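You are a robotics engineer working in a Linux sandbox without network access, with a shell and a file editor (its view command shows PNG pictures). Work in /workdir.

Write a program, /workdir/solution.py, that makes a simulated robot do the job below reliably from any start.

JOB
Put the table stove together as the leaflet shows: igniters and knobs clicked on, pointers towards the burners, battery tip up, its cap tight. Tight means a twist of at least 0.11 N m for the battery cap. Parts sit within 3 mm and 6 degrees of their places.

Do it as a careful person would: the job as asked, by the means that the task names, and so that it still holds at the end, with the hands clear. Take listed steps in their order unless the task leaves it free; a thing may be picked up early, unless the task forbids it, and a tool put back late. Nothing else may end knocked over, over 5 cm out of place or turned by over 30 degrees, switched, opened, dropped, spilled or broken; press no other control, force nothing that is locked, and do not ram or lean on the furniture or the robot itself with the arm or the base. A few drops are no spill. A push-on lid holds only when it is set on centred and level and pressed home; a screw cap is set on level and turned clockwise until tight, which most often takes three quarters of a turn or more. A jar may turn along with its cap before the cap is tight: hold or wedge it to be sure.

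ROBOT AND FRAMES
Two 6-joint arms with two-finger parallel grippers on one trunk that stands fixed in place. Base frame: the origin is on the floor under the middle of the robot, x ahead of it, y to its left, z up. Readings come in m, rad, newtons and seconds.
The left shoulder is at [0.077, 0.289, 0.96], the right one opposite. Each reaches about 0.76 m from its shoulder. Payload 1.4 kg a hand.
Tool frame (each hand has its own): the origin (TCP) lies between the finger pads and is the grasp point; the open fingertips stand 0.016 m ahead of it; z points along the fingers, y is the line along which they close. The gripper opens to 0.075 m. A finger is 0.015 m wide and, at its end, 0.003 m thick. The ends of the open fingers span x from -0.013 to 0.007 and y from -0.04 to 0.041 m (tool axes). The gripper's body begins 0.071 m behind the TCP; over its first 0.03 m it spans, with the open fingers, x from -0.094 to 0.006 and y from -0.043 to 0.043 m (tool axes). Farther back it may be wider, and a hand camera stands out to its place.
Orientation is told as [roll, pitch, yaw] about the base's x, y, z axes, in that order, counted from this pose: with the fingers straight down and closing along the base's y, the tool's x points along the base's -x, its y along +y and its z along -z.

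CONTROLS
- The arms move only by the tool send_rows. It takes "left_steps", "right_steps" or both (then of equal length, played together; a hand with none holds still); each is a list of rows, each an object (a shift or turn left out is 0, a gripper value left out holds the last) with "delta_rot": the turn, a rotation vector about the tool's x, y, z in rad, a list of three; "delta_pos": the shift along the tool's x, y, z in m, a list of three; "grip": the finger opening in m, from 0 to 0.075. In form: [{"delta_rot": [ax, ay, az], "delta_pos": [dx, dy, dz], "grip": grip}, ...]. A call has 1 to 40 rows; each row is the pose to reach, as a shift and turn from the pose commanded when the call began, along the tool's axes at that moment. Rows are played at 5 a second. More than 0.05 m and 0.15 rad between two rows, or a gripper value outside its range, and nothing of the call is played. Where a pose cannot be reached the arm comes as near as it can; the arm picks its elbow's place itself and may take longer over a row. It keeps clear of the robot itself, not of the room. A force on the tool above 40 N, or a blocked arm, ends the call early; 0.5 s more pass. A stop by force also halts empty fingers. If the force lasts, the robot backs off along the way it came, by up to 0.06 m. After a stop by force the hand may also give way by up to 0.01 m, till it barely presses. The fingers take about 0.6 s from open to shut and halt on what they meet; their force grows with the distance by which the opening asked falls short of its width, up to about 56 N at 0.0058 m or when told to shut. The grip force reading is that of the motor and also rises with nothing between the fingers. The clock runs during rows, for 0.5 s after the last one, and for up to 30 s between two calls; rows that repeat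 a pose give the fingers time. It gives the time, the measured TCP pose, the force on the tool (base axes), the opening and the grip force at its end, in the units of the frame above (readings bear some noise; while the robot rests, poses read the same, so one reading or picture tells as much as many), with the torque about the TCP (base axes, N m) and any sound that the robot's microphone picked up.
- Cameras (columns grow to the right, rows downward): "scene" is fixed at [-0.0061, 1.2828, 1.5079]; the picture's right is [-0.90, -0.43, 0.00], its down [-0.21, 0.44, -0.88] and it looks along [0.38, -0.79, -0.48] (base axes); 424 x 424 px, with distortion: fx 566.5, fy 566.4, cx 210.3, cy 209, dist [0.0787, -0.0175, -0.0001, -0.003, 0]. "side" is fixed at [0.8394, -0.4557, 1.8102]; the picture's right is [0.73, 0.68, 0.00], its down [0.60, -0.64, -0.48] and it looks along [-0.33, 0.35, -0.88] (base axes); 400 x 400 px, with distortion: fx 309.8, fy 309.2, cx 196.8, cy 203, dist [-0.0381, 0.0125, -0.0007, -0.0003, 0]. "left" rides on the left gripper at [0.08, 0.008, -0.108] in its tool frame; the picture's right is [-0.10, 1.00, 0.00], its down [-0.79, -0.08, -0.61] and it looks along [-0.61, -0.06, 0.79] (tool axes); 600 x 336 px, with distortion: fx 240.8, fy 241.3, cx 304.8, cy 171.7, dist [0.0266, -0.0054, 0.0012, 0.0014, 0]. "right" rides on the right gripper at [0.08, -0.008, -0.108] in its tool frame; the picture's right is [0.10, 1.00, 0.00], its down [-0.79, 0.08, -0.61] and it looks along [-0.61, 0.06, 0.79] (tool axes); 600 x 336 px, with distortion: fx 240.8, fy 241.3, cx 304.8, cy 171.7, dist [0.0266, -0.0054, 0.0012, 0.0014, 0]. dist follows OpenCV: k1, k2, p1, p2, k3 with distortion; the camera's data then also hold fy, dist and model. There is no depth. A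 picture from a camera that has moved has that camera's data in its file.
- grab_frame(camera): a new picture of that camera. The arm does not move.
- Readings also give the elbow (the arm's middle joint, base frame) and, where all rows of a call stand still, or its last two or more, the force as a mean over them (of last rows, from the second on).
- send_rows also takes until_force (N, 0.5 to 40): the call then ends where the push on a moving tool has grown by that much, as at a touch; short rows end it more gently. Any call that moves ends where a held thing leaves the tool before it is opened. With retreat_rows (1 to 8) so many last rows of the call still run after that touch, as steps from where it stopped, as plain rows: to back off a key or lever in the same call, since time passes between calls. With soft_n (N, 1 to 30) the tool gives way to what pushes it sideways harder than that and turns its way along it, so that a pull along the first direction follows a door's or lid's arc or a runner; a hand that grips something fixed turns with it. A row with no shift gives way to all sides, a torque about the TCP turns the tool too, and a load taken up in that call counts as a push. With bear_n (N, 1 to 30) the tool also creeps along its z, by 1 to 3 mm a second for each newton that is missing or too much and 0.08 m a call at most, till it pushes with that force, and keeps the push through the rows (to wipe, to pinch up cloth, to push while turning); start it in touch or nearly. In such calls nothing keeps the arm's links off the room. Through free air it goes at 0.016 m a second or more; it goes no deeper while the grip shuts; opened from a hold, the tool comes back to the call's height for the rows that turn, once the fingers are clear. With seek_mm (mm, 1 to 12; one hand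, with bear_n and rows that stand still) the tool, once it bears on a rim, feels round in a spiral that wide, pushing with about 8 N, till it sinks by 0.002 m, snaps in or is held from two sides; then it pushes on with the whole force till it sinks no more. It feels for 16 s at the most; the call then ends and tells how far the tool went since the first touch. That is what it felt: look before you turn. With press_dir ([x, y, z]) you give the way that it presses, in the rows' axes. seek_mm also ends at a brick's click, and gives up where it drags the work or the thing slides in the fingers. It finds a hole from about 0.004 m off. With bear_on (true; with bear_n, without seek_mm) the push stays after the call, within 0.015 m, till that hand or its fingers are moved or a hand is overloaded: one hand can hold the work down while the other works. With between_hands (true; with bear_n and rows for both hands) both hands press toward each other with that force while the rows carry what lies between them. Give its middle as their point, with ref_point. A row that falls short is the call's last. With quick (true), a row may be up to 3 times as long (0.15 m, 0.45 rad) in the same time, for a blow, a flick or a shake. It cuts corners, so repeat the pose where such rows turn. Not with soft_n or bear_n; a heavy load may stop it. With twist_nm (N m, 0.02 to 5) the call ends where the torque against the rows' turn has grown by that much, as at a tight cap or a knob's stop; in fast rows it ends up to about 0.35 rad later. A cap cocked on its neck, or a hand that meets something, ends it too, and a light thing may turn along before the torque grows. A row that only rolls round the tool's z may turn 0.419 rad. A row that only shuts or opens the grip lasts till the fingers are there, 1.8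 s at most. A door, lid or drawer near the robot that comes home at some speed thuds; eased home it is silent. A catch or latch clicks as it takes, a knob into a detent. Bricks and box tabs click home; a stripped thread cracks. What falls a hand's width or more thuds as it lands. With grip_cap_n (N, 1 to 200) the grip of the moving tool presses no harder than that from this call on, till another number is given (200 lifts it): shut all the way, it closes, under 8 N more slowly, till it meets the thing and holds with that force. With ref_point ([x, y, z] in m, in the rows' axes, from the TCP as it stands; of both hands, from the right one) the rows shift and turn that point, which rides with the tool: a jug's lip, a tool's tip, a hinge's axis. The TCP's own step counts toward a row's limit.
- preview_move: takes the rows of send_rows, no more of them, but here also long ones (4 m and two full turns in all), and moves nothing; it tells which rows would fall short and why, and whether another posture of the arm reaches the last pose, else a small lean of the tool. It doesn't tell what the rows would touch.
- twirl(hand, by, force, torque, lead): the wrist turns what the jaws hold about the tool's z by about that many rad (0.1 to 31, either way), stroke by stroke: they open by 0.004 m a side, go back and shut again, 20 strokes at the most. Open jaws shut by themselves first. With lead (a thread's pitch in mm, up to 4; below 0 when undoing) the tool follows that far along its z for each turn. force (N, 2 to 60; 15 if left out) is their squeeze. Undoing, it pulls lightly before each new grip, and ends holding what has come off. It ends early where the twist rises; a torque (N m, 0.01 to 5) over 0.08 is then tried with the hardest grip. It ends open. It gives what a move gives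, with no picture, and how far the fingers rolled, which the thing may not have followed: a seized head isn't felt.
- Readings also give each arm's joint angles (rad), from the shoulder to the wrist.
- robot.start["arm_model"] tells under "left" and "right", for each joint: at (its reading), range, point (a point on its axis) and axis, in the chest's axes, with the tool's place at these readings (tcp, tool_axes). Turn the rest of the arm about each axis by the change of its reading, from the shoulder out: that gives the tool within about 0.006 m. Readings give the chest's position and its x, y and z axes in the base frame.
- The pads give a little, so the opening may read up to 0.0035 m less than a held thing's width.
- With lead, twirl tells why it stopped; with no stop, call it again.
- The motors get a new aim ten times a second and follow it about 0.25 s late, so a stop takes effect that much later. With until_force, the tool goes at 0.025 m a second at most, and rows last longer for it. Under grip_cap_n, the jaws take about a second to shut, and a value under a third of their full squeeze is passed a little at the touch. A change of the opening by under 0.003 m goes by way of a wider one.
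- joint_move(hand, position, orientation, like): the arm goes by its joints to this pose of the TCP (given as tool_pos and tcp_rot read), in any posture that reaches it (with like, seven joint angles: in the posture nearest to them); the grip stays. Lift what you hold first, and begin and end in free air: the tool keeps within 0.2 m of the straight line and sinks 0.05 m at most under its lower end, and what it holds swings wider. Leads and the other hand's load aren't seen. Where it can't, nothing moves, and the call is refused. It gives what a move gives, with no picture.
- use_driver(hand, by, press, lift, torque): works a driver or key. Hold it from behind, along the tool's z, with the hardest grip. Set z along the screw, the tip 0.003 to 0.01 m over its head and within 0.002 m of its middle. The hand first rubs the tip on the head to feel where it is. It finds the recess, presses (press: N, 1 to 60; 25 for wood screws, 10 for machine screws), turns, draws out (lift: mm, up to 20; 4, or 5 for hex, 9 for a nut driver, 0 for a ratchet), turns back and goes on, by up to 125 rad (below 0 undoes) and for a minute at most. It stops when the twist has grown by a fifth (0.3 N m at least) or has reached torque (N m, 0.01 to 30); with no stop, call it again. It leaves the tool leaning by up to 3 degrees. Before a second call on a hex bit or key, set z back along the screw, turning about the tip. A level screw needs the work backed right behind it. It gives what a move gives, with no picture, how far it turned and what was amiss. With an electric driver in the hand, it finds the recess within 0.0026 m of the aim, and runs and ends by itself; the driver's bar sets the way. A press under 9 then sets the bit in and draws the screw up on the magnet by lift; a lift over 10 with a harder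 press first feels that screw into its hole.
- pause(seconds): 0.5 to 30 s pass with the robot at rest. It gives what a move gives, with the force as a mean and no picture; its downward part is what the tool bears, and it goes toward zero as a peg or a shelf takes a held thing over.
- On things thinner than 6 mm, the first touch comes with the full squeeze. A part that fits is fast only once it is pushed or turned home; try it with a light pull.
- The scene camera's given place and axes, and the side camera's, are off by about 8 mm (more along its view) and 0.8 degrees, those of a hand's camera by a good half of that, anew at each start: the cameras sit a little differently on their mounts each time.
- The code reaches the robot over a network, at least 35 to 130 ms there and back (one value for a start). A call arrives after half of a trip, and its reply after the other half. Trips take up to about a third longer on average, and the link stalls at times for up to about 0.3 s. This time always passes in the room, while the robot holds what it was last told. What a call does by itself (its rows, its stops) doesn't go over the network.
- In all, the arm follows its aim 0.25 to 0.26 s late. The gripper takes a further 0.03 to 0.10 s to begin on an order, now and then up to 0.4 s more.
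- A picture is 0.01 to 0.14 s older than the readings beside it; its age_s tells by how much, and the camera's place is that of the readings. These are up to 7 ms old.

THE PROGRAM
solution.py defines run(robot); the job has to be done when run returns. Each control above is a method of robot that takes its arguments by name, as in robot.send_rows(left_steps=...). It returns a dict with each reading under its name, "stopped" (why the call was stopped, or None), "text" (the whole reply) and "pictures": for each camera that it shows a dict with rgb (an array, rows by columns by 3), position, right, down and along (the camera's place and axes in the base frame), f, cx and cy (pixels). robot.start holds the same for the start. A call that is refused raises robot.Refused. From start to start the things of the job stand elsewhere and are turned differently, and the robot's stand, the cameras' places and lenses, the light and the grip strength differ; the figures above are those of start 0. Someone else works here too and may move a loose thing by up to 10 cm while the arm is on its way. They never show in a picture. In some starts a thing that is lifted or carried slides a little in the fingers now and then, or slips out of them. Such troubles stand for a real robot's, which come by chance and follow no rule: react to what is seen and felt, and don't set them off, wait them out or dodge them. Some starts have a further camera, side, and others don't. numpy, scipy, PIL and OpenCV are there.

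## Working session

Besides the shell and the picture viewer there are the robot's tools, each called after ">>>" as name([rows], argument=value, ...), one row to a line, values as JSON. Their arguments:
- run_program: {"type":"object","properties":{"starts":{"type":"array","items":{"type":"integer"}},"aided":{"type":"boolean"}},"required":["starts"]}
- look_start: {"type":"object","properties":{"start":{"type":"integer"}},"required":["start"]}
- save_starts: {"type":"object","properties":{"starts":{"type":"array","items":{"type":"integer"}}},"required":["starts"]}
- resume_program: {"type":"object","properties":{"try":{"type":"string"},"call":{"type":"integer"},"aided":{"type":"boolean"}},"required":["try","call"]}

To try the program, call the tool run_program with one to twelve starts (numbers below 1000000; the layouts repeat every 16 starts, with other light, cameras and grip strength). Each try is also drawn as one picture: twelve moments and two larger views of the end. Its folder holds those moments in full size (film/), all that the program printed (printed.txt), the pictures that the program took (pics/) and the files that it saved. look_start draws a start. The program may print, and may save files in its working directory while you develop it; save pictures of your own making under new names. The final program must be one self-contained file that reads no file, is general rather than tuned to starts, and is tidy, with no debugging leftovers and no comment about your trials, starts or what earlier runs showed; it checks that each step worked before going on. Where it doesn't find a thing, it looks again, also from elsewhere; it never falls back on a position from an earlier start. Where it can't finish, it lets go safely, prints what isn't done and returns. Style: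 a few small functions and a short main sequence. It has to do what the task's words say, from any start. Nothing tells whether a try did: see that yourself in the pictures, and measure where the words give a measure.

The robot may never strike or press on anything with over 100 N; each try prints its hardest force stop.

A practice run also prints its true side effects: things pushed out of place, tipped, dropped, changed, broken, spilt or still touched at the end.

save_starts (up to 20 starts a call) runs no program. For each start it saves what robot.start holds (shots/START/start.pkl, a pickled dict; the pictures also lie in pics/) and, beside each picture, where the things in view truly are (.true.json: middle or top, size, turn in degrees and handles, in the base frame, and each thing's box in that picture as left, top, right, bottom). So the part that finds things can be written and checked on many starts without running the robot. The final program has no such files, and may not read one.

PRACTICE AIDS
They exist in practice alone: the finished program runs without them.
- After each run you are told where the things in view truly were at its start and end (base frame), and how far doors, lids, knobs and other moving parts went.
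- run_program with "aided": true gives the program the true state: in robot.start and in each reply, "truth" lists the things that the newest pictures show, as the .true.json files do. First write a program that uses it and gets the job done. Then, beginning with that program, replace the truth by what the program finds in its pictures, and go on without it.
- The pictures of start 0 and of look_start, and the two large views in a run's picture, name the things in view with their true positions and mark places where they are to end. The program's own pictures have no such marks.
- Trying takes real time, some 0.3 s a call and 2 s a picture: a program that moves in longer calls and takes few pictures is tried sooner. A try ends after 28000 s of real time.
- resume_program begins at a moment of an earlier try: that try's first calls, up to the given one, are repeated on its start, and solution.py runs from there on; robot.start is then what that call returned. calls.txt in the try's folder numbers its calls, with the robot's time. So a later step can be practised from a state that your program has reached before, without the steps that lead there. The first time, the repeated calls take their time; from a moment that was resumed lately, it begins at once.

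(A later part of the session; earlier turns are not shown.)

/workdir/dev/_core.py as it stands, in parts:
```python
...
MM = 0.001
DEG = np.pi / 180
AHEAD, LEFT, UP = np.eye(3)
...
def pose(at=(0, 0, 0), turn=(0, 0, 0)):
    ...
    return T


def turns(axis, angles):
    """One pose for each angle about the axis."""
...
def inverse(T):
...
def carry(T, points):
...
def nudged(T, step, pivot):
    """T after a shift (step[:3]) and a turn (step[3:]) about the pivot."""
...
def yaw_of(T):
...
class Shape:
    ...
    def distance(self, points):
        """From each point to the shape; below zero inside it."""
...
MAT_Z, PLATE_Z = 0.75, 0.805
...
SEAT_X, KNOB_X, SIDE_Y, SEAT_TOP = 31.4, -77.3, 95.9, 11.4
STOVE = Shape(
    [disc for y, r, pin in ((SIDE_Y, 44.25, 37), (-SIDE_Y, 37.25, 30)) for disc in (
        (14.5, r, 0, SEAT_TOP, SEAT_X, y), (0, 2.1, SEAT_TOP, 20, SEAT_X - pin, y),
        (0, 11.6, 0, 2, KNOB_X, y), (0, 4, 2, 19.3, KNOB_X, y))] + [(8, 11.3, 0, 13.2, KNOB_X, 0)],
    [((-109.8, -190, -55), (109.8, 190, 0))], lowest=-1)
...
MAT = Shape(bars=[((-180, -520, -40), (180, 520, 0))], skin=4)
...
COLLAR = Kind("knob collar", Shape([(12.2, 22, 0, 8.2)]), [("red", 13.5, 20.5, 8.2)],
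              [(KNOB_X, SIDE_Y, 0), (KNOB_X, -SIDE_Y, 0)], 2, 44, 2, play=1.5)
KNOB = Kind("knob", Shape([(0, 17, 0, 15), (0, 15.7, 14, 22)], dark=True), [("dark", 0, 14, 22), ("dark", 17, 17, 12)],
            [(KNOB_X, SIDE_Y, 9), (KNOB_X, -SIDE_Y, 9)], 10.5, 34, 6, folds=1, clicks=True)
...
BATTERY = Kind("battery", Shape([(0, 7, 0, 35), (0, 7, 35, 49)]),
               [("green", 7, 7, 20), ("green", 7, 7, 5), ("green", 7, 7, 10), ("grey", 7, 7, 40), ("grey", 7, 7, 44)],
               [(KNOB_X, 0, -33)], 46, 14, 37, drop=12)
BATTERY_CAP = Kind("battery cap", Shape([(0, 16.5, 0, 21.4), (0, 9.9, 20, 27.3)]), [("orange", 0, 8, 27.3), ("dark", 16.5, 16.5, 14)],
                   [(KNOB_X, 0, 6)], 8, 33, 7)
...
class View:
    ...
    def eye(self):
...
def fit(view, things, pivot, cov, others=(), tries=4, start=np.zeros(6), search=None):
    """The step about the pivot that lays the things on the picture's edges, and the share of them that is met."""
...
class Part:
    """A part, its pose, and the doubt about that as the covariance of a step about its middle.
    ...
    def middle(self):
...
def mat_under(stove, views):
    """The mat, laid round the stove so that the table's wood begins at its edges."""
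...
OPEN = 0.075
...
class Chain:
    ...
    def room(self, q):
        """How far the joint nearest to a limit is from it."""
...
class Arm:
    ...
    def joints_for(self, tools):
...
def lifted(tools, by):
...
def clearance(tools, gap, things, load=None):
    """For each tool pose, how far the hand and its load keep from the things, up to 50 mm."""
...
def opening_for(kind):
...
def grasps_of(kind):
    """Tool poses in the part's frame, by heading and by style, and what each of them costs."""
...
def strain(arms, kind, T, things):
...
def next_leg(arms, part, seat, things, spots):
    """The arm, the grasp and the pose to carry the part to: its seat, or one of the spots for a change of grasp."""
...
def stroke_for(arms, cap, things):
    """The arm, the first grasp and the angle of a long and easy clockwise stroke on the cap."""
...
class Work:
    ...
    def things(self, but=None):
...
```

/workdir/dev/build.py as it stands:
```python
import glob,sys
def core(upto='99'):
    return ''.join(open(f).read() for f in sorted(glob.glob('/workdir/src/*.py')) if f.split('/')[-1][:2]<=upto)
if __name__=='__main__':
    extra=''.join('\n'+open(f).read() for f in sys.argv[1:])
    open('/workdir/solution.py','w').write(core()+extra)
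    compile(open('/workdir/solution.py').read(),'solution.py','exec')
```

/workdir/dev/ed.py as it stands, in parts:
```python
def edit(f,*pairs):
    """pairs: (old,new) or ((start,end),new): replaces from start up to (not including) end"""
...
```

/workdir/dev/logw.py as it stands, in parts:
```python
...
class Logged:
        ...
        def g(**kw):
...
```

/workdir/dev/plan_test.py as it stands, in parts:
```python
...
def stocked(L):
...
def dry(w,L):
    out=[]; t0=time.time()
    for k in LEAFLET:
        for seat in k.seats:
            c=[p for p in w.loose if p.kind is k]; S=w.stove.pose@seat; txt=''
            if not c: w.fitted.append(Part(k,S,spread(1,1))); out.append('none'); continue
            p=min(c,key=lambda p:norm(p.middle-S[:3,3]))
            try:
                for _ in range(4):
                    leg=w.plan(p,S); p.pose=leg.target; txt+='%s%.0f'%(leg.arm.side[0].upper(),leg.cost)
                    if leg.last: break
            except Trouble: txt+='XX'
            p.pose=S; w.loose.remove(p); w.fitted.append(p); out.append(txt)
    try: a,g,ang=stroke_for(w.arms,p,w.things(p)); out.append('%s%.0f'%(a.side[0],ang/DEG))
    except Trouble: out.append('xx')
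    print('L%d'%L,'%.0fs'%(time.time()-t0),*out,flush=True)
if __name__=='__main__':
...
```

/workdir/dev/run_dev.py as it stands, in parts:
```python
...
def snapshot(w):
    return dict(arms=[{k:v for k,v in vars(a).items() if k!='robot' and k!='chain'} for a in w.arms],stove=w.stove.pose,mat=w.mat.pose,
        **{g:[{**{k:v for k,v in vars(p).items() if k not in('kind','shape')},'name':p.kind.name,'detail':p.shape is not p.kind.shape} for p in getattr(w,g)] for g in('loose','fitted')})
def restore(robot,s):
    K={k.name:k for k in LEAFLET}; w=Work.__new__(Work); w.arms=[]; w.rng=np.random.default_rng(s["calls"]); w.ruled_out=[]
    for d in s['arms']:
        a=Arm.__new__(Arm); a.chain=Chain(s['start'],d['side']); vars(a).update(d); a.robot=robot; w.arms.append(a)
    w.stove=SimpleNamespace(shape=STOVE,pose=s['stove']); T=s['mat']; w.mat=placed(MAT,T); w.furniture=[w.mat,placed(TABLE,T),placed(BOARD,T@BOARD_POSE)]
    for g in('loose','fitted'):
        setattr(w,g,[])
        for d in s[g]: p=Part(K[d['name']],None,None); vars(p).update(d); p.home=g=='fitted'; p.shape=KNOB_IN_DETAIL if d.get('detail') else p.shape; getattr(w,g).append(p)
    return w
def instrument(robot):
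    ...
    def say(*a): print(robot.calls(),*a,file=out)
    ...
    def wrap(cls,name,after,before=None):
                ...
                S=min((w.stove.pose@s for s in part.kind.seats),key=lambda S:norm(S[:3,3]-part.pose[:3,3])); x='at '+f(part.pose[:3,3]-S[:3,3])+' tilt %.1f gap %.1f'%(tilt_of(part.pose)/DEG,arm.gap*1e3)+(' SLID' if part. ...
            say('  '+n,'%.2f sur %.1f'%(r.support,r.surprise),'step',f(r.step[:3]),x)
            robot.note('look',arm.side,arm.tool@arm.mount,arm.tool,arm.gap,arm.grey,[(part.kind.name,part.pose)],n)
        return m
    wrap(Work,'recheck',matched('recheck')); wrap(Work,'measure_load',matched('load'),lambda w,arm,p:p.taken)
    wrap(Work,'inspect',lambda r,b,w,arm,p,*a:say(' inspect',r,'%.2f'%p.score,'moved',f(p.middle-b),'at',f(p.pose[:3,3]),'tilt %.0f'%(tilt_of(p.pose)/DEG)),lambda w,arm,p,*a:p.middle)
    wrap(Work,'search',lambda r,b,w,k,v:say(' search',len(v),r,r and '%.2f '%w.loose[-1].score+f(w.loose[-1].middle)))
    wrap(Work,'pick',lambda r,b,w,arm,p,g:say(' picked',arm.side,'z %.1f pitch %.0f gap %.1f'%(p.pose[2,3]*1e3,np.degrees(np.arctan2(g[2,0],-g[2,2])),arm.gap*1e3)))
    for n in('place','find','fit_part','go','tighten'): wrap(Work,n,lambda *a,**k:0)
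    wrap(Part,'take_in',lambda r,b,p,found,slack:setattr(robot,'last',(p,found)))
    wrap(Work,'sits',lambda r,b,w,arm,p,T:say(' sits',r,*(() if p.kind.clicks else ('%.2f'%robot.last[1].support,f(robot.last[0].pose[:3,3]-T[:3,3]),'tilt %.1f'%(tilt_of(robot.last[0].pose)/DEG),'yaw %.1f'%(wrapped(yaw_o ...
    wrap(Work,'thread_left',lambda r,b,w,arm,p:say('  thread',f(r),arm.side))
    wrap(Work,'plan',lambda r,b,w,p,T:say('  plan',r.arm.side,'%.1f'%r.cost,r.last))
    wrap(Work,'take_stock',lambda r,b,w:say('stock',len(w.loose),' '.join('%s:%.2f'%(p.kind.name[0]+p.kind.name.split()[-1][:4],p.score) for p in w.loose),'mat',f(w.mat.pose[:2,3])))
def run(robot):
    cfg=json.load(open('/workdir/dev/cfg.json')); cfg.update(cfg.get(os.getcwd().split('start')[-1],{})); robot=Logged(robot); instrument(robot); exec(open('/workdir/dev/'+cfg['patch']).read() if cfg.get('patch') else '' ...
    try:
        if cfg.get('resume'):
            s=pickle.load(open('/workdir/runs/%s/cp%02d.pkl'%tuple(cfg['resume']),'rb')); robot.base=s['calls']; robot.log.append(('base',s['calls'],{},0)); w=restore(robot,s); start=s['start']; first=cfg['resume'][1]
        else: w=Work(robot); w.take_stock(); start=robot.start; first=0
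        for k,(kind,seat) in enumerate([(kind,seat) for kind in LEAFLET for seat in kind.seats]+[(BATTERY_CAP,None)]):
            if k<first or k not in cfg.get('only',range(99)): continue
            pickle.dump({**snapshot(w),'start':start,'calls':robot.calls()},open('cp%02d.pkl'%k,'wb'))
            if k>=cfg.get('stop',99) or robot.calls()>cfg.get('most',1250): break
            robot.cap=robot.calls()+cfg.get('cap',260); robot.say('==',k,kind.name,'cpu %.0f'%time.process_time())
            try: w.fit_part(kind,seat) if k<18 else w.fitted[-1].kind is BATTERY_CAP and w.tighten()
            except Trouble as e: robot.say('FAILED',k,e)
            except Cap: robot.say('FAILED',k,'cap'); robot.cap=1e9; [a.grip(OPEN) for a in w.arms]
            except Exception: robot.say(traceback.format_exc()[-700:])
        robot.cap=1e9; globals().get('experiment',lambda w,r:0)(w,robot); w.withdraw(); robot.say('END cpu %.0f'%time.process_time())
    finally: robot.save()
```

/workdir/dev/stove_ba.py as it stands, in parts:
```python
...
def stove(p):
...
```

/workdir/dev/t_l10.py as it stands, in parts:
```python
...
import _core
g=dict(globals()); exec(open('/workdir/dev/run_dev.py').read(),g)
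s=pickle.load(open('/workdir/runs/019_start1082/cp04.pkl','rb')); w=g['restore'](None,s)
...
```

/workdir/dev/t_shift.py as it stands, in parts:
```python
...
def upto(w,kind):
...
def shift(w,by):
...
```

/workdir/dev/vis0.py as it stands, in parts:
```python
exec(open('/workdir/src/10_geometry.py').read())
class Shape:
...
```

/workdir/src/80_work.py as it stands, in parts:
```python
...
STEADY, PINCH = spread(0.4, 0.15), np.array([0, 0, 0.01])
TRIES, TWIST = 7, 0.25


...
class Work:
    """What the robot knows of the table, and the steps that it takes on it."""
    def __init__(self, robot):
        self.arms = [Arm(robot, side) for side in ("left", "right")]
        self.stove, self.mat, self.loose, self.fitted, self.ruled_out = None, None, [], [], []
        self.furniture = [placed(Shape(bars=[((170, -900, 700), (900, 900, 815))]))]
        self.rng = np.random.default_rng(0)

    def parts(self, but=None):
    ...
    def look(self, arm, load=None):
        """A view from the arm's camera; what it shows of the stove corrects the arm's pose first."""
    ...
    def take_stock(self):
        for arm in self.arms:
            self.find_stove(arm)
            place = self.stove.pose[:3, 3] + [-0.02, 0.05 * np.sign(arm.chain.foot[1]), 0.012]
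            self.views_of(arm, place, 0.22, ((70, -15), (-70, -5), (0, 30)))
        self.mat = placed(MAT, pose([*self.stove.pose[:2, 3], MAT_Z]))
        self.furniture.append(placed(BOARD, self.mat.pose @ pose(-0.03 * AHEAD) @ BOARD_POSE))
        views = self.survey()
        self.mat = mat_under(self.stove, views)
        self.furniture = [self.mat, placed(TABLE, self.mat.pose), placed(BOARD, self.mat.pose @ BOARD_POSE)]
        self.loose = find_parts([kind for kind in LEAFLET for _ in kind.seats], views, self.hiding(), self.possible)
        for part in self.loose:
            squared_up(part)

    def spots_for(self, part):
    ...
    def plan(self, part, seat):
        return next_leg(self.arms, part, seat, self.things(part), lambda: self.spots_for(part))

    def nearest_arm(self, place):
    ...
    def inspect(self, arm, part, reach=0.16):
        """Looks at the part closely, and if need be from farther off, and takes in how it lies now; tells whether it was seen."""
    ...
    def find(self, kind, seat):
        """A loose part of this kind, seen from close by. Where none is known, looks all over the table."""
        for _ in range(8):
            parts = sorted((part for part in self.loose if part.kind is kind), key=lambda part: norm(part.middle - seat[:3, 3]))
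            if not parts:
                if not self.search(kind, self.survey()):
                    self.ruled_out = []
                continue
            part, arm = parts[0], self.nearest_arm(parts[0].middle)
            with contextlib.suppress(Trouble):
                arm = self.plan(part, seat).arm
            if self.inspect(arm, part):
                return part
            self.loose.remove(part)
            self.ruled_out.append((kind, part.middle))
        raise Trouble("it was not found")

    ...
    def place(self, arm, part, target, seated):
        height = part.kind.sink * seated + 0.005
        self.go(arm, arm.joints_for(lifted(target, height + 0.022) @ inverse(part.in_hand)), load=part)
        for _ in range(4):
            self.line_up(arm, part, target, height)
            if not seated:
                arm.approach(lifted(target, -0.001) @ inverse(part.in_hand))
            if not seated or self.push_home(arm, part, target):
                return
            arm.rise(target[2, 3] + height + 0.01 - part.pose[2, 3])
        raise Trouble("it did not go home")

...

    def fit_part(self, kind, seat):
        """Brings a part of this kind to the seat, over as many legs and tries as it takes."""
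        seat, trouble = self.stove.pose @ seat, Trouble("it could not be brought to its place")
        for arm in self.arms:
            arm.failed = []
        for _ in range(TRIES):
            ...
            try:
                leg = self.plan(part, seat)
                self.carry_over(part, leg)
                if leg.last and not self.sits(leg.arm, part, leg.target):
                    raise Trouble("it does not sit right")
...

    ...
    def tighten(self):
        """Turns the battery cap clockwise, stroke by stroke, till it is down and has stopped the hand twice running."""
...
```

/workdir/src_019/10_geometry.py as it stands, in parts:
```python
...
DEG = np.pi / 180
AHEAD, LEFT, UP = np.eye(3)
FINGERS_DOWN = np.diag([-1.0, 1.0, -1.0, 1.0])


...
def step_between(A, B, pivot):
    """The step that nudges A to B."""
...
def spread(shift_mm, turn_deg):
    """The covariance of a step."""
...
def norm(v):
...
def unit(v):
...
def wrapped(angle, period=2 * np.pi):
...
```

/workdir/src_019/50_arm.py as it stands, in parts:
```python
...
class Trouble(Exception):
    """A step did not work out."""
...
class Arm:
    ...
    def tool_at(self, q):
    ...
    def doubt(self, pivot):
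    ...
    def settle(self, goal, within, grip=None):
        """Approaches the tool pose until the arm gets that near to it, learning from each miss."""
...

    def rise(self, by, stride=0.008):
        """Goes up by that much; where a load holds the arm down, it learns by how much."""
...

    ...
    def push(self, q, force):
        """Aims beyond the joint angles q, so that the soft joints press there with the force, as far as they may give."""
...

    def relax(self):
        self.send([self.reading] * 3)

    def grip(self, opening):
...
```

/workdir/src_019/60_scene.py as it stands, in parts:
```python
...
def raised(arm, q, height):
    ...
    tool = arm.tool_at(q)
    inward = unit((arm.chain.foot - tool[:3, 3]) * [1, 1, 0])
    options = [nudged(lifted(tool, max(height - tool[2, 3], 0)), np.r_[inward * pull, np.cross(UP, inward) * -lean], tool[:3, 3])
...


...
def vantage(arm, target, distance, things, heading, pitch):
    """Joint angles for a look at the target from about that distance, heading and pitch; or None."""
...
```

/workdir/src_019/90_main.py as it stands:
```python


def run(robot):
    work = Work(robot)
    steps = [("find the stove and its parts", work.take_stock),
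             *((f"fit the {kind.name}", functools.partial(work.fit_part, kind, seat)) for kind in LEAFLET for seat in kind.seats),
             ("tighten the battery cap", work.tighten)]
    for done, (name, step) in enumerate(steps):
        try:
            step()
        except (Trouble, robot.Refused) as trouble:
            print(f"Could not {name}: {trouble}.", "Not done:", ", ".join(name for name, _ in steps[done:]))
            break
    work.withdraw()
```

View /workdir/v/a.png

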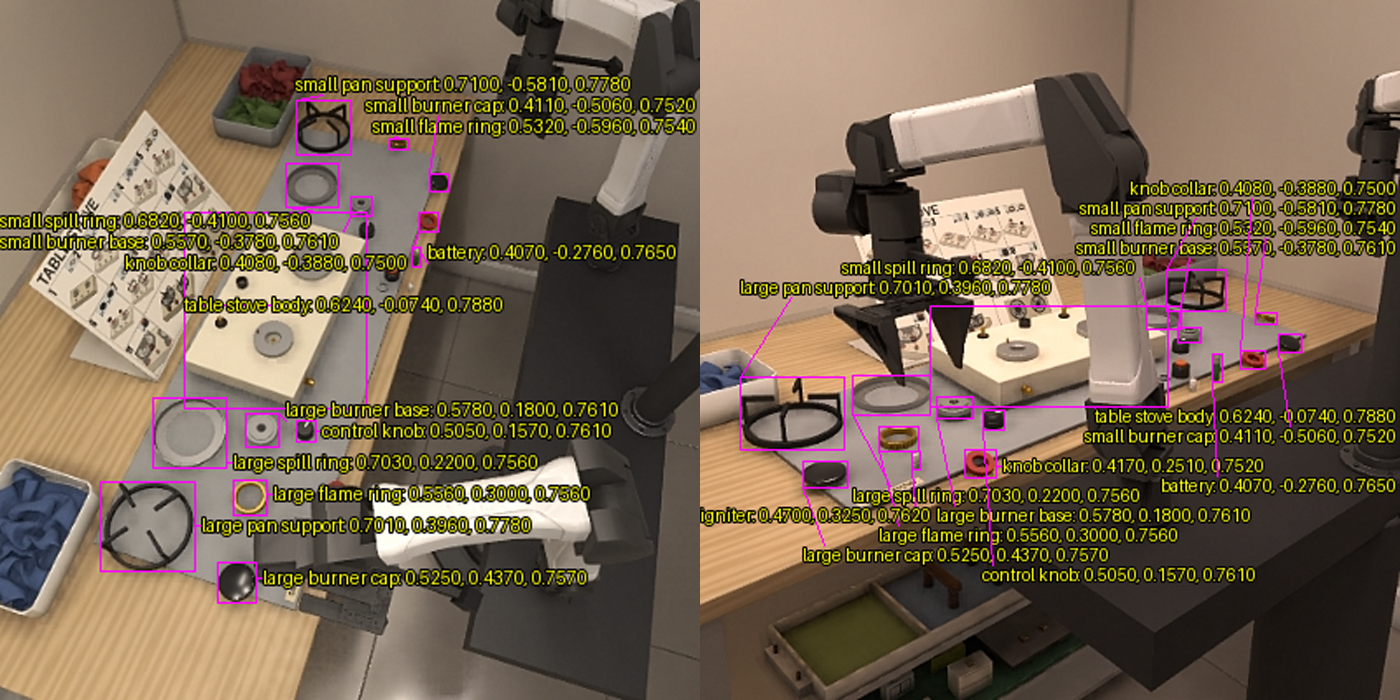

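```bash
cd /workdir/dev; cat > t_shift2.py <<'EOF'
from t_shift import *
w,D=stocked(11); upto(w,COLLAR); w.loose=[]
S0=w.stove.pose.copy(); print(yaw_of(S0)/DEG,[a.chain.foot.round(3) for a in w.arms],[a.error[:12].round(3) for a in w.arms])
def ends(kind,seat):
    S=w.stove.pose@seat; g,style=grasps_of(kind); t=strain(w.arms,kind,lifted(S,kind.drop),w.things())+style
    a,h,y=np.unravel_index(np.argmin(t),t.shape); T=S@g[h,y]
    return '%s%.0f(p%.0f)'%('LR'[a],t.min(),np.arccos(-T[2,2])/DEG)
for by in sys.argv[1:]:
    v=np.array(by.split(','),float); M=nudged(np.eye(4),np.r_[v[:2]*MM,0,0,0,(v[2] if len(v)>2 else 0)*DEG],S0[:3,3])
    for t in [w.stove]+w.fitted: t.pose=M@t.pose
    out=[ends(k,s) for k in (COLLAR,KNOB,BATTERY,BATTERY_CAP) for s in k.seats]
    try: a,g,ang=stroke_for(w.arms,Part(BATTERY_CAP,w.stove.pose@BATTERY_CAP.seats[0]@pose(-0.005*UP),None),w.things()); out.append('%s%.0f'%(a.side[0],ang/DEG))
    except Trouble: out.append('xx')
    print(by,*out,flush=True)
    for t in [w.stove]+w.fitted: t.pose=inverse(M)@t.pose
EOF
(python t_shift2.py 0,0 -25,0 -45,0 -45,20 -45,-20 -55,0 -65,0 > /tmp/p1.txt 2>&1 & sleep 4; python t_shift2.py -75,0 -90,0 -45,0,10 -45,0,-10 -45,0,20 -45,0,-20 -45,50 -45,-50 > /tmp/p2.txt 2>&1; wait); cat /tmp/p1.txt /tmp/p2.txt
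```

```text
176.66289362209304 [array([0.06, 0.3 , 0.92]), array([ 0.06, -0.3 ,  0.92])] [array([ 0.  ,  0.01, -0.01,  0.04,  0.02,  0.  ,  0.01, -0.02, -0.  , -0.  , -0.01, -0.  ]), array([-0.01,  0.  , -0.02,  0.07,  0.  ,  0.02,  0.01, -0.02, -0.  ,  0.  , -0.01,  0.01])]
0,0 R4(p48) Linf(p30) R4(p45) L27(p55) R5(p52) R7(p50) r15
-25,0 R3(p42) L12(p52) R3(p38) L7(p50) R3(p50) R3(p48) r15
-45,0 R3(p35) L5(p50) R3(p35) L5(p48) R3(p45) R3(p45) r15
-45,20 R3(p35) L4(p48) R3(p35) L5(p45) R3(p48) R3(p48) r15
-45,-20 R3(p35) R4(p48) R2(p35) R5(p48) R3(p42) R2(p42) r15
-55,0 R3(p33) L4(p48) R2(p33) L5(p45) R3(p42) R2(p42) r15
-65,0 R3(p33) L4(p48) R2(p30) L4(p42) R3(p40) R2(p40) r30
176.66289362209304 [array([0.06, 0.3 , 0.92]), array([ 0.06, -0.3 ,  0.92])] [array([ 0.  ,  0.01, -0.01,  0.04,  0.02,  0.  ,  0.01, -0.02, -0.  , -0.  , -0.01, -0.  ]), array([-0.01,  0.  , -0.02,  0.07,  0.  ,  0.02,  0.01, -0.02, -0.  ,  0.  , -0.01,  0.01])]
-75,0 R3(p28) L3(p45) R2(p28) L4(p42) R2(p35) R2(p35) r45
-90,0 R2(p25) L3(p42) R1(p25) L3(p38) R2(p33) R2(p33) r60
-45,0,10 R3(p45) L3(p45) R4(p40) L4(p42) R3(p45) R3(p45) r15
-45,0,-10 R3(p30) L23(p50) R2(p30) R7(p50) R3(p45) R3(p45) r15
-45,0,20 R6(p42) L3(p40) R4(p45) L3(p38) R3(p45) R3(p42) r15
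-45,0,-20 R2(p28) R24(p50) R1(p25) R8(p50) R3(p38) R3(p38) r15
-45,50 R3(p40) L4(p48) R3(p38) L4(p42) R3(p50) R3(p48) r15
-45,-50 R3(p35) R4(p48) R2(p33) R5(p45) R3(p40) R2(p40) r30
```

```bash
cd /workdir/dev; cat > t_shift3.py <<'EOF'
from t_shift import *
w,D=stocked(11); upto(w,BATTERY); w.loose=[]
shift(w,[float(sys.argv[1])*MM,float(sys.argv[2])*MM,0]); g,style=grasps_of(BATTERY_CAP); g=g[0]
S=pose(carry(w.stove.pose,[KNOB_X*MM,0,0.001+float(sys.argv[3])*MM])); H=np.arange(-70,91,5)
print('     ',''.join('%4d'%h for h in H))
for a in w.arms:
  for G in g:
    p=np.arctan2(G[0,2],-G[2,2])/DEG
    if p<29: continue
    T=S@turns(UP,H*DEG)@G; room=a.chain.room(a.joints_for(T)); gap=clearance(T,(0.045,0.033),w.things())
    print(a.side[0],'%3.0f'%p,''.join('%4.0f'%(c*1e3) if r>0.02 else '   .' for r,c in zip(room,gap)))
EOF
python t_shift3.py -45 0 4
```

```text
       -70 -65 -60 -55 -50 -45 -40 -35 -30 -25 -20 -15 -10  -5   0   5  10  15  20  25  30  35  40  45  50  55  60  65  70  75  80  85  90
l  30    .   .   .   .   .   .   .   .   .   .   .   .   .   .   .   .   .   .   .   .   .   .   .   .   .   .   .   .   .   .   .   .   .
l  32    .   .   .   .   .   .   .   .   .   .   .   .   .   .   .   .   .   .   .   .   .   .   .   .   .   .   .   .   .   .   .   .   .
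l  35    .   .   .   .   .   .   .   .   .   .   .   .   .   .   .   .   .   .   .   .   .   .   .   .   .   .   .   .   .   .   .   .   .
l  38    .   .   .   .   .   .   .   .   .   .   .   .   .   .   .   .   .   .   .   .   .   .   .   .   .   .   .   .   .   .   .   .   .
l  40    .   .   .   .   .   .   .   .   .   .   .   .   .   .   .   .   .   .   .   .   .   .   .   .   .   .   .   .   .   .   .   .   .
l  42    .   .   .   .   .   .   .   .   .   .   .   .   .   .   .   .   .   .   .   .   .   .   .   .   .   .   .   .   .   .   .   .   .
l  45    .   .   .   .   .   .   .   .   .   .   .   .   .   .   .   .   .   .   .   .   .   .   .   .   .   .   .   .   .   .   .   .   .
l  48    .   .   .   .   .   .   .   .   .   .   .   .   .   .   .   .   .   .   .   .   .   .   .   .   .   .   .   .   .   .   .   .   .
l  50    .   .   .   .   .   .   .   .   .   .   .   .   .   .   .   .   .   .   .   .   .   .   .   .   .   .   .   .   .   .   .   .   .
l  52    .   .   .   .   .   .   .   .   .   .   .   .   .   .   .   .   .   .   .   .   .   .   .   .   .   .   .   .   .   .   .   .   .
l  55    .   .   .   .   .  -8  -8  -8  -8  -6  -7   .   .   .   .   .   .   .   .   .   .   .   .   .   .   .   .   .   .   .   .   .   .
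l  58    .   .   . -10 -10 -10 -10 -10 -10 -10  -7  -7  -4   .   .   .   .   .   .   .   .   .   .   .   .   .   .   .   .   .   .   .   .
r  30    .   .   .   .   .   .   .   .   .   .   .   .   .   .   .   .   .   .   .   .   .   .   .   .   .   .   .   .   .   .   .   .   .
r  32    .   .   .   .   .   .   .   .   .   .   .   .   .   .   .   .   .   .   .   .   .   .   .   .   .   .   .   .   .   .   .   .   .
r  35    .   .   .   .   .   .   .   .   .   .   .   .   .   .   .   .   .   .   .   .   .   .   .   .   .   .   .   .   .   .   .   .   .
r  38    .   .   .   .   .   .   .   .   .   .   .   .   .   .   .   2  -2  -2  -2  -2  -2   0   .   .   .   .   .   .   .   .   .   .   .
r  40    .   .   .   .   .   .   .   .   .   .   .   .   .   5   5  -0  -7  -6  -7  -8  -3   0   0   0   .   .   .   .   .   .   .   .   .
r  42    .   .   .   .   .   .   .   .   .   .   .  -6   5   5   5  -1  -2  -2  -3  -5  -5  -5  -5  -5  -5  -2   .   .   .   .   .   .   .
r  45    .   .   .   .   .   .   .   .   .   .  -6  -7   3   5   5  -2  -2  -3  -7  -7  -7  -8  -8  -8  -7  -7  -2   .   .   .   .   .   .
r  48    .   .   .   .   .   .   .   .   .   .  -7  -7   1   4   5  -3  -6  -6  -7  -7  -8  -8  -8  -8  -6  -4  -4  -4   .   .   .   .   .
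r  50    .   .   .   .   .   .   .   .   .  -6  -7  -7  -1   1   5  -3  -5  -5  -6  -7  -7  -7  -7  -7  -7  -4  -3  -3   .   .   .   .   .
r  52    .   .   .   .   .   .   .   .  -9  -6  -7  -6  -2  -1   2  -4  -4  -4  -8  -9  -9  -9  -9  -9  -9  -9  -1  -2  -1   .   .   .   .
r  55    .   .   .   .   .   .   .   .  -8  -6  -7  -6  -4  -2  -4  -6  -6  -6  -8  -8  -8  -8  -8  -8  -8  -8  -6  -5  -6   .   .   .   .
r  58    .   .   .   .   .   .   .   . -10 -10  -7  -7  -4  -3  -4  -7  -7 -10 -10 -10 -10 -10 -10 -10 -10 -10 -10  -6  -7   .   .   .   .
```

```bash
cd /workdir; cat > /tmp/e2.py <<'EOF'
import sys; sys.path.insert(0,'dev')
from ed import edit
edit('src/50_arm.py',
 ("""    def relax(self):""",'''    def drag(self, by):
        """Takes what the hand grips along the table, pushing the harder the more it lags; tells how far it got."""
        start, force = self.tool, 6 * unit(by)
        for gone in np.arange(0.01, norm(by) + 0.03, 0.01).clip(None, norm(by)):
            goal = pose(gone * unit(by)) @ start
            if self.push(self.joints_for(goal), force):
                break
            force = force + 130 * (goal - self.tool)[:3, 3] * FLAT
        self.relax()
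        return (self.tool - start)[:3, 3] * FLAT

    def relax(self):'''),
 ("""        inward = unit""","""        inward = unit""") if False else ("    def rise(self, by","    def rise(self, by"))
edit('src/10_geometry.py',("AHEAD, LEFT, UP = np.eye(3)\n","AHEAD, LEFT, UP = np.eye(3)\nFLAT = AHEAD + LEFT\n"))
edit('src/60_scene.py',("tool[:3, 3]) * [1, 1, 0])","tool[:3, 3]) * FLAT)"))
edit('src/80_work.py',
 ("TRIES, TWIST = 7, 0.25\n","TRIES, TWIST, EASY_REACH = 7, 0.25, 0.595\n"),
 ("self.stove, self.mat, self.loose, self.fitted, self.ruled_out = None, None, [], [], []","self.stove, self.origin, self.mat, self.loose, self.fitted, self.ruled_out = None, None, None, [], [], []"),
 ("        self.mat = mat_under(self.stove, views)\n","        self.mat, self.origin = mat_under(self.stove, views), self.stove.pose[:3, 3]\n"),
 ("    def fit_part(self, kind, seat):",'''    def shift(self, motion):
        """Takes the stove, and all that is on it, to have moved so."""
        for thing in [self.stove, *self.fitted, *(part for part in self.loose if part.middle[2] > PLATE_Z)]:
            thing.pose = motion @ thing.pose

    @contextlib.contextmanager
    def supposing(self, by):
        self.shift(pose(by))
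        try:
            yield
        finally:
            self.shift(pose(-by))

    def clear_the_way(self, by):
        """Sets aside the parts that the stove would run into."""
        def room(part, T):
            return STOVE.distance(carry(inverse(pose(by) @ self.stove.pose) @ T, part.shape.points)).min()

        for _ in range(TRIES):
            part = next((part for part in self.loose if part.middle[2] < PLATE_Z and room(part, part.pose) < 0.008), None)
            if part is None:
                return
            if not self.inspect(self.nearest_arm(part.middle), part):
                self.loose.remove(part)
                continue
            spot = max(self.spots_for(part), key=lambda T: min(room(part, T), 0.09))
            leg = next_leg(self.arms, part, spot, self.things(part), list)
            leg.last = False
            with contextlib.suppress(Trouble):
                self.carry_over(part, leg)
        raise Trouble("parts lie in the stove's way")

    def drag_stove(self, by):
        """Grips the battery tube, or the cap on it, and slides the stove over the mat."""
        cap = next((part for part in self.fitted if part.kind is BATTERY_CAP), None)
        handle, (grasps, style) = self.stove.pose @ pose([KNOB_X * MM, 0, 0.002 if cap else -0.004]), grasps_of(BATTERY_CAP)
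        costs = style + strain(self.arms, BATTERY_CAP, handle, self.things(cap))
        with self.supposing(by):
            costs += strain(self.arms, BATTERY_CAP, pose(by) @ handle, self.things(cap))
        if costs.min() == np.inf:
            raise Trouble("no grasp can move the stove")
        side, heading, way = np.unravel_index(np.argmin(costs), costs.shape)
        arm, tool = self.arms[side], handle @ grasps[heading, way]
        self.go(arm, arm.joints_for(lifted(tool, 0.045)), opening_for(BATTERY_CAP))
        for height in (0.025, 0.003, 0):
            self.look(arm)
            arm.settle(lifted(tool, height), 0.002 + height / 8)
        arm.grip(0)
        self.shift(pose(arm.drag(by)))
        arm.grip(opening_for(BATTERY_CAP))
        arm.rise(0.04)
        return arm

    def refind_stove(self, arm):
        for heading in (0, 45, -45):
            pivot = self.stove.pose[:3, 3]
            self.go(arm, vantage(arm, pivot, 0.27, self.things(), heading, -15), OPEN)
            found = fit(arm.look(), [self.stove, *self.fitted], pivot, arm.doubt(pivot) + spread([6, 8, 0], [0, 0, 5]), self.loose, 16)
            if found.support > 0.55:
                self.shift(nudged(np.eye(4), found.step * [1, 1, 0, 0, 0, 1], pivot))
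                for other in self.arms:
                    other.cov[6:12, 6:12] += spread([3, 3, 0], [0, 0, 0.4])
                return
        raise Trouble("the stove was not found again")

    def move_stove(self, by):
        goal = self.stove.pose[:3, 3] + by
        for _ in range(3):
            self.clear_the_way(by)
            self.refind_stove(self.drag_stove(by))
            by = goal - self.stove.pose[:3, 3]
            if abs(by[0]) < 0.015:
                return
        raise Trouble("the stove did not move")

    def on_mat(self, x):
        """As much of a shift ahead as keeps the stove on the mat."""
        edges = carry(inverse(self.mat.pose) @ self.stove.pose, STOVE.box[1] * [[1, 1, 0], [1, -1, 0], [-1, 1, 0], [-1, -1, 0]])[:, 0]
        return AHEAD * np.clip(x, min(MAT.box[0, 0] - edges.min(), 0), max(MAT.box[1, 0] - edges.max(), 0))

    def draw_near(self):
        """Draws the stove nearer if its battery tube is too far off for a cap to be turned on it."""
        tube = carry(self.stove.pose, AHEAD * KNOB_X * MM)
        excess = norm((tube - self.nearest_arm(tube).chain.foot) * FLAT) - EASY_REACH
        if excess > 0.015:
            self.move_stove(self.on_mat(-excess))

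    def put_back(self):
        away = self.origin - self.stove.pose[:3, 3]
        if norm(away) > 0.042:
            self.move_stove(away - 0.027 * unit(away))

    def cost_of(self, part, seat):
        try:
            return self.plan(part, seat).cost
        except Trouble:
            return np.inf

    def make_room(self, part, seat):
        """Slides the stove a little away from a part that is hemmed in by it."""
        beside = carry(inverse(self.stove.pose), part.middle)
        if part.middle[2] < PLATE_Z and STOVE.distance(beside[None])[0] < 0.13 and (cost := self.cost_of(part, seat)) > 30:
            by = self.on_mat(0.035 * np.sign(self.stove.pose[0, 3] - part.middle[0]))
            with self.supposing(by):
                better = self.cost_of(part, seat) < cost - 10
            if better:
                self.move_stove(by)

    def fit_part(self, kind, seat):'''),
 ("return next_leg(self.arms, part, seat, self.things(part), lambda: self.spots_for(part))","return next_leg(self.arms, part, self.stove.pose @ seat, self.things(part), lambda: self.spots_for(part))"),
 ("""            parts = sorted((part for part in self.loose if part.kind is kind), key=lambda part: norm(part.middle - seat[:3, 3]))""",
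  """            parts = [part for part in self.loose if part.kind is kind]"""),
 ("""            part, arm = parts[0], self.nearest_arm(parts[0].middle)
""","""            part = min(parts, key=lambda part: norm(part.middle - carry(self.stove.pose, seat[:3, 3])))
            arm = self.nearest_arm(part.middle)
"""),
 ("""        seat, trouble = self.stove.pose @ seat, Trouble(""","""        trouble = Trouble("""),
 ("""            try:
                leg = self.plan(part, seat)
""","""            try:
                self.make_room(part, seat)
                leg = self.plan(part, seat)
"""))
edit('src/90_main.py',
 ("""work.take_stock),
""","""work.take_stock), ("bring the stove within reach", work.draw_near),
"""),
 ("""work.tighten)]""","""work.tighten), ("put the stove back", work.put_back)]"""))
edit('dev/run_dev.py',
 ("stove=w.stove.pose,mat=w.mat.pose,","stove=w.stove.pose,mat=w.mat.pose,origin=w.origin,"),
 ("T=s['mat'];","w.origin=s.get('origin',s['stove'][:3,3]); T=s['mat'];"),
 ("for n in('place','find','fit_part','go','tighten')","""wrap(Arm,'drag',lambda r,b,arm,by:say(' drag',arm.side,f(by),'got',f(r),'gap %.1f'%(arm.gap*1e3),'pitch %.0f'%(np.arccos(-arm.tool[2,2])/DEG)))
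    wrap(Work,'refind_stove',lambda r,b,w,arm:say(' refind',f(step_between(b,w.stove.pose,b[:3,3])[:2]),'yaw %.1f'%(wrapped(yaw_of(w.stove.pose)-yaw_of(b))/DEG),'from origin',f(w.stove.pose[:2,3]-w.origin[:2])),lambda w,arm:w.stove.pose)
    for n in('place','find','fit_part','go','tighten','move_stove')"""),
 ("""            try: w.fit_part(kind,seat) if k<18 else w.fitted[-1].kind is BATTERY_CAP and w.tighten()
""","""            try:
                if k==0 or k==min(cfg.get('only',[0])) and not cfg.get('resume'): robot.cap+=100; w.draw_near()
                if k<18: w.fit_part(kind,seat)
                elif w.fitted[-1].kind is BATTERY_CAP: robot.cap+=150; w.tighten(); w.put_back()
"""))
edit('dev/plan_test.py',("leg=w.plan(p,S)","leg=w.plan(p,seat)"),
 ("""            try:
                for _ in range(4):
""","""            try:
                w.make_room(p,seat); S=w.stove.pose@seat
                for _ in range(4):
"""),
 ("""    out=[]; t0=time.time()
""","""    out=[]; t0=time.time()
    def carry_over(p,leg): out.append('[%s aside %s %.0f %s]'%(p.kind.name,leg.arm.side,leg.cost,(leg.target[:2,3]*1e3).round())); p.pose=leg.target
    def drag(by):
        class Stop(Exception): pass
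        def go(arm,q,*a): T=arm.tool_at(q); out.append('[drag %s %.0f pitch %.0f head %.0f]'%(arm.side,by[0]*1e3,np.arccos(-T[2,2])/DEG,np.arctan2(-T[0,1],T[1,1])/DEG)); raise Stop
        w.go=go
        try: Work.drag_stove(w,by)
        except Stop: w.shift(pose(by))
    w.carry_over=carry_over; w.inspect=lambda *a:True; w.refind_stove=lambda a:0; w.drag_stove=drag; w.draw_near()
"""),
 ("""    print('L%d'%L,""","""    w.put_back()
    print('L%d'%L,"""))
EOF
python /tmp/e2.py; python dev/build.py dev/logw.py dev/run_dev.py; cd dev;  (python plan_test.py 11 2 3 > /tmp/p1.txt 2>&1 & sleep 4; python plan_test.py 10 4 > /tmp/p2.txt 2>&1; wait); cat /tmp/p1.txt /tmp/p2.txt
```

```text
L11 38s [battery cap aside left 2 [486. 215.]] [drag right -88 pitch 52 head -3] L7 R8 R4 L3 L3 R2 L5 R3 L10 R7 L2 R2 R3 R4 R7R2 L9L4 R3 R3 r75 [drag right 61 pitch 47 head -3]
L2 93s L7 R6 [drag right 35 pitch 10 head 44] L17L2 R2 L2 R3 L3 R3 L7 R7 L0 R0 L3 R3 L1 R1 R2 R2 r135
L3 53s L7 R6 R23 R3 R5 R2 L3 R2 L7 R6 L0 R0 L4 R3 L1 R1 R2 L3 r135
L10 121s L6 R7 R2 [drag right 35 pitch 10 head 94] L14R1 R2 R2 L3 R4 L8 R5 L0 R0 L5 R3 R2 L13R1 R2 R24 r135
L4 43s L7 R6 L2 R3 L2 R2 L6 R3 L8 R8 L0 R1 R3 R3 L2 R1 R15R2 R1 r135
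```

```bash
cd /workdir; cat dev/cfg.json; grep -n "def drag\|def move_stove\|def make_room\|def put_back" src/*.py solution.py; ls -d runs/02*; pgrep -af python | head
```

```text
{}
src/50_arm.py:234:    def drag(self, by):
src/80_work.py:373:    def drag_stove(self, by):
src/80_work.py:406:    def move_stove(self, by):
src/80_work.py:428:    def put_back(self):
src/80_work.py:439:    def make_room(self, part, seat):
solution.py:1038:    def drag(self, by):
solution.py:1674:    def drag_stove(self, by):
solution.py:1707:    def move_stove(self, by):
solution.py:1729:    def put_back(self):
solution.py:1740:    def make_room(self, part, seat):
runs/020_start5
runs/021_start11
```

```bash
cd /workdir; echo '{"1099":{"stop":1},"1098":{"only":[2,3,4],"stop":4}}' > dev/cfg.json; python dev/build.py dev/logw.py dev/run_dev.py; cp -r src src_021
```

```text
(no output)
```

>>> run_program(starts=[1099,1098])

```text
start 1099: the program ran to its end; ended at 231 s after 99 calls; force stops 0; side effects: none; picture: runs/022_start1099/film.png
truly, at the start (base frame, m): table stove body middle [0.624, -0.074, 0.788], turned 86.0 degrees; large spill ring middle [0.703, 0.22, 0.756], turned -90.0 degrees; large burner base middle [0.578, 0.18, 0.761], turned -90.0 degrees; large flame ring middle [0.556, 0.3, 0.756], turned 134.0 degrees; large burner cap middle [0.525, 0.437, 0.757], turned 65.0 degrees; large pan support middle [0.701, 0.396, 0.778], turned -81.0 degrees; knob collar middle [0.417, 0.251, 0.752], turned 20.0 degrees; small spill ring middle [0.682, -0.41, 0.756], turned -118.0 degrees; small burner base middle [0.557, -0.378, 0.761], turned -85.0 degrees; small flame ring middle [0.532, -0.597, 0.754], turned 168.0 degrees; small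 burner cap middle [0.411, -0.506, 0.752], turned 103.0 degrees; small pan support middle [0.71, -0.581, 0.778], turned 98.0 degrees; knob collar middle [0.408, -0.388, 0.75], turned -12.0 degrees; battery middle [0.407, -0.276, 0.765], turned 30.0 degrees; igniter middle [0.47, 0.325, 0.762], turned -162.0 degrees; control knob middle [0.505, 0.157, 0.761], turned 167.0 degrees
truly, at the end (base frame, m): table stove body middle [0.624, -0.074, 0.788], turned 86.0 degrees; large spill ring middle [0.703, 0.22, 0.756], turned -90.0 degrees; large burner base middle [0.578, 0.18, 0.761], turned -90.0 degrees; large flame ring middle [0.556, 0.3, 0.756], turned 134.0 degrees; large burner cap middle [0.525, 0.437, 0.757], turned 65.0 degrees; large pan support middle [0.701, 0.396, 0.778], turned -81.0 degrees; knob collar middle [0.417, 0.251, 0.752], turned 20.0 degrees; small spill ring middle [0.682, -0.41, 0.756], turned -118.0 degrees; small burner base middle [0.557, -0.378, 0.761], turned -85.0 degrees; small flame ring middle [0.532, -0.597, 0.754], turned 168.0 degrees; small burner cap middle [0.411, -0.506, 0.752], turned 103.0 degrees; small pan support middle [0.71, -0.581, 0.778], turned 98.0 degrees; knob collar middle [0.408, -0.388, 0.75], turned -12.0 degrees; battery middle [0.407, -0.276, 0.765], turned 30.0 degrees; igniter middle [0.47, 0.325, 0.762], turned -162.0 degrees; control knob middle [0.505, 0.157, 0.761], turned 167.0 degrees

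start 1098: the program ran to its end; ended at 1216 s after 366 calls; force stops 0; side effects: none; picture: runs/022_start1098/film.png
truly, at the start (base frame, m): table stove body middle [0.424, -0.12, 0.788], turned -90.0 degrees; large spill ring middle [0.503, 0.17, 0.756], turned -90.0 degrees; large burner base middle [0.378, 0.13, 0.761], turned -90.0 degrees; large flame ring middle [0.373, 0.225, 0.756], turned -90.0 degrees; large burner cap middle [0.242, 0.344, 0.757], turned -132.0 degrees; large pan support middle [0.467, 0.394, 0.778], turned -78.0 degrees; knob collar middle [0.231, 0.256, 0.754], turned -50.0 degrees; small spill ring middle [0.503, -0.41, 0.756], turned -90.0 degrees; small burner base middle [0.309, -0.508, 0.761], turned -96.0 degrees; small flame ring middle [0.363, -0.361, 0.756], turned 91.0 degrees; small burner cap middle [0.33, -0.653, 0.752], turned -16.0 degrees; small pan support middle [0.491, -0.615, 0.778], turned 68.0 degrees; knob collar middle [0.234, -0.482, 0.754], turned 28.0 degrees; battery middle [0.193, -0.131, 0.765], turned -71.0 degrees; igniter middle [0.321, 0.124, 0.762], turned 175.0 degrees; control knob middle [0.209, 0.19, 0.756], turned 83.0 degrees
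truly, at the end (base frame, m): table stove body middle [0.471, -0.121, 0.788], turned -86.0 degrees; large spill ring middle [0.503, 0.17, 0.756], turned -90.0 degrees; large burner base middle [0.378, 0.13, 0.761], turned -90.0 degrees; large flame ring middle [0.373, 0.225, 0.756], turned -90.0 degrees; large burner cap middle [0.242, 0.344, 0.757], turned -132.0 degrees; large pan support middle [0.467, 0.394, 0.778], turned -78.0 degrees; knob collar middle [0.231, 0.256, 0.754], turned -50.0 degrees; small spill ring middle [0.503, -0.41, 0.756], turned -90.0 degrees; small burner base middle [0.309, -0.508, 0.761], turned -96.0 degrees; small flame ring middle [0.363, -0.361, 0.756], turned 91.0 degrees; small burner cap middle [0.33, -0.653, 0.752], turned -16.0 degrees; small pan support middle [0.491, -0.615, 0.778], turned 68.0 degrees; knob collar middle [0.234, -0.482, 0.754], turned 28.0 degrees; battery middle [0.193, -0.131, 0.765], turned -71.0 degrees; igniter middle [0.449, -0.027, 0.83], turned -118.0 degrees; control knob middle [0.209, 0.19, 0.756], turned 83.0 degrees
```

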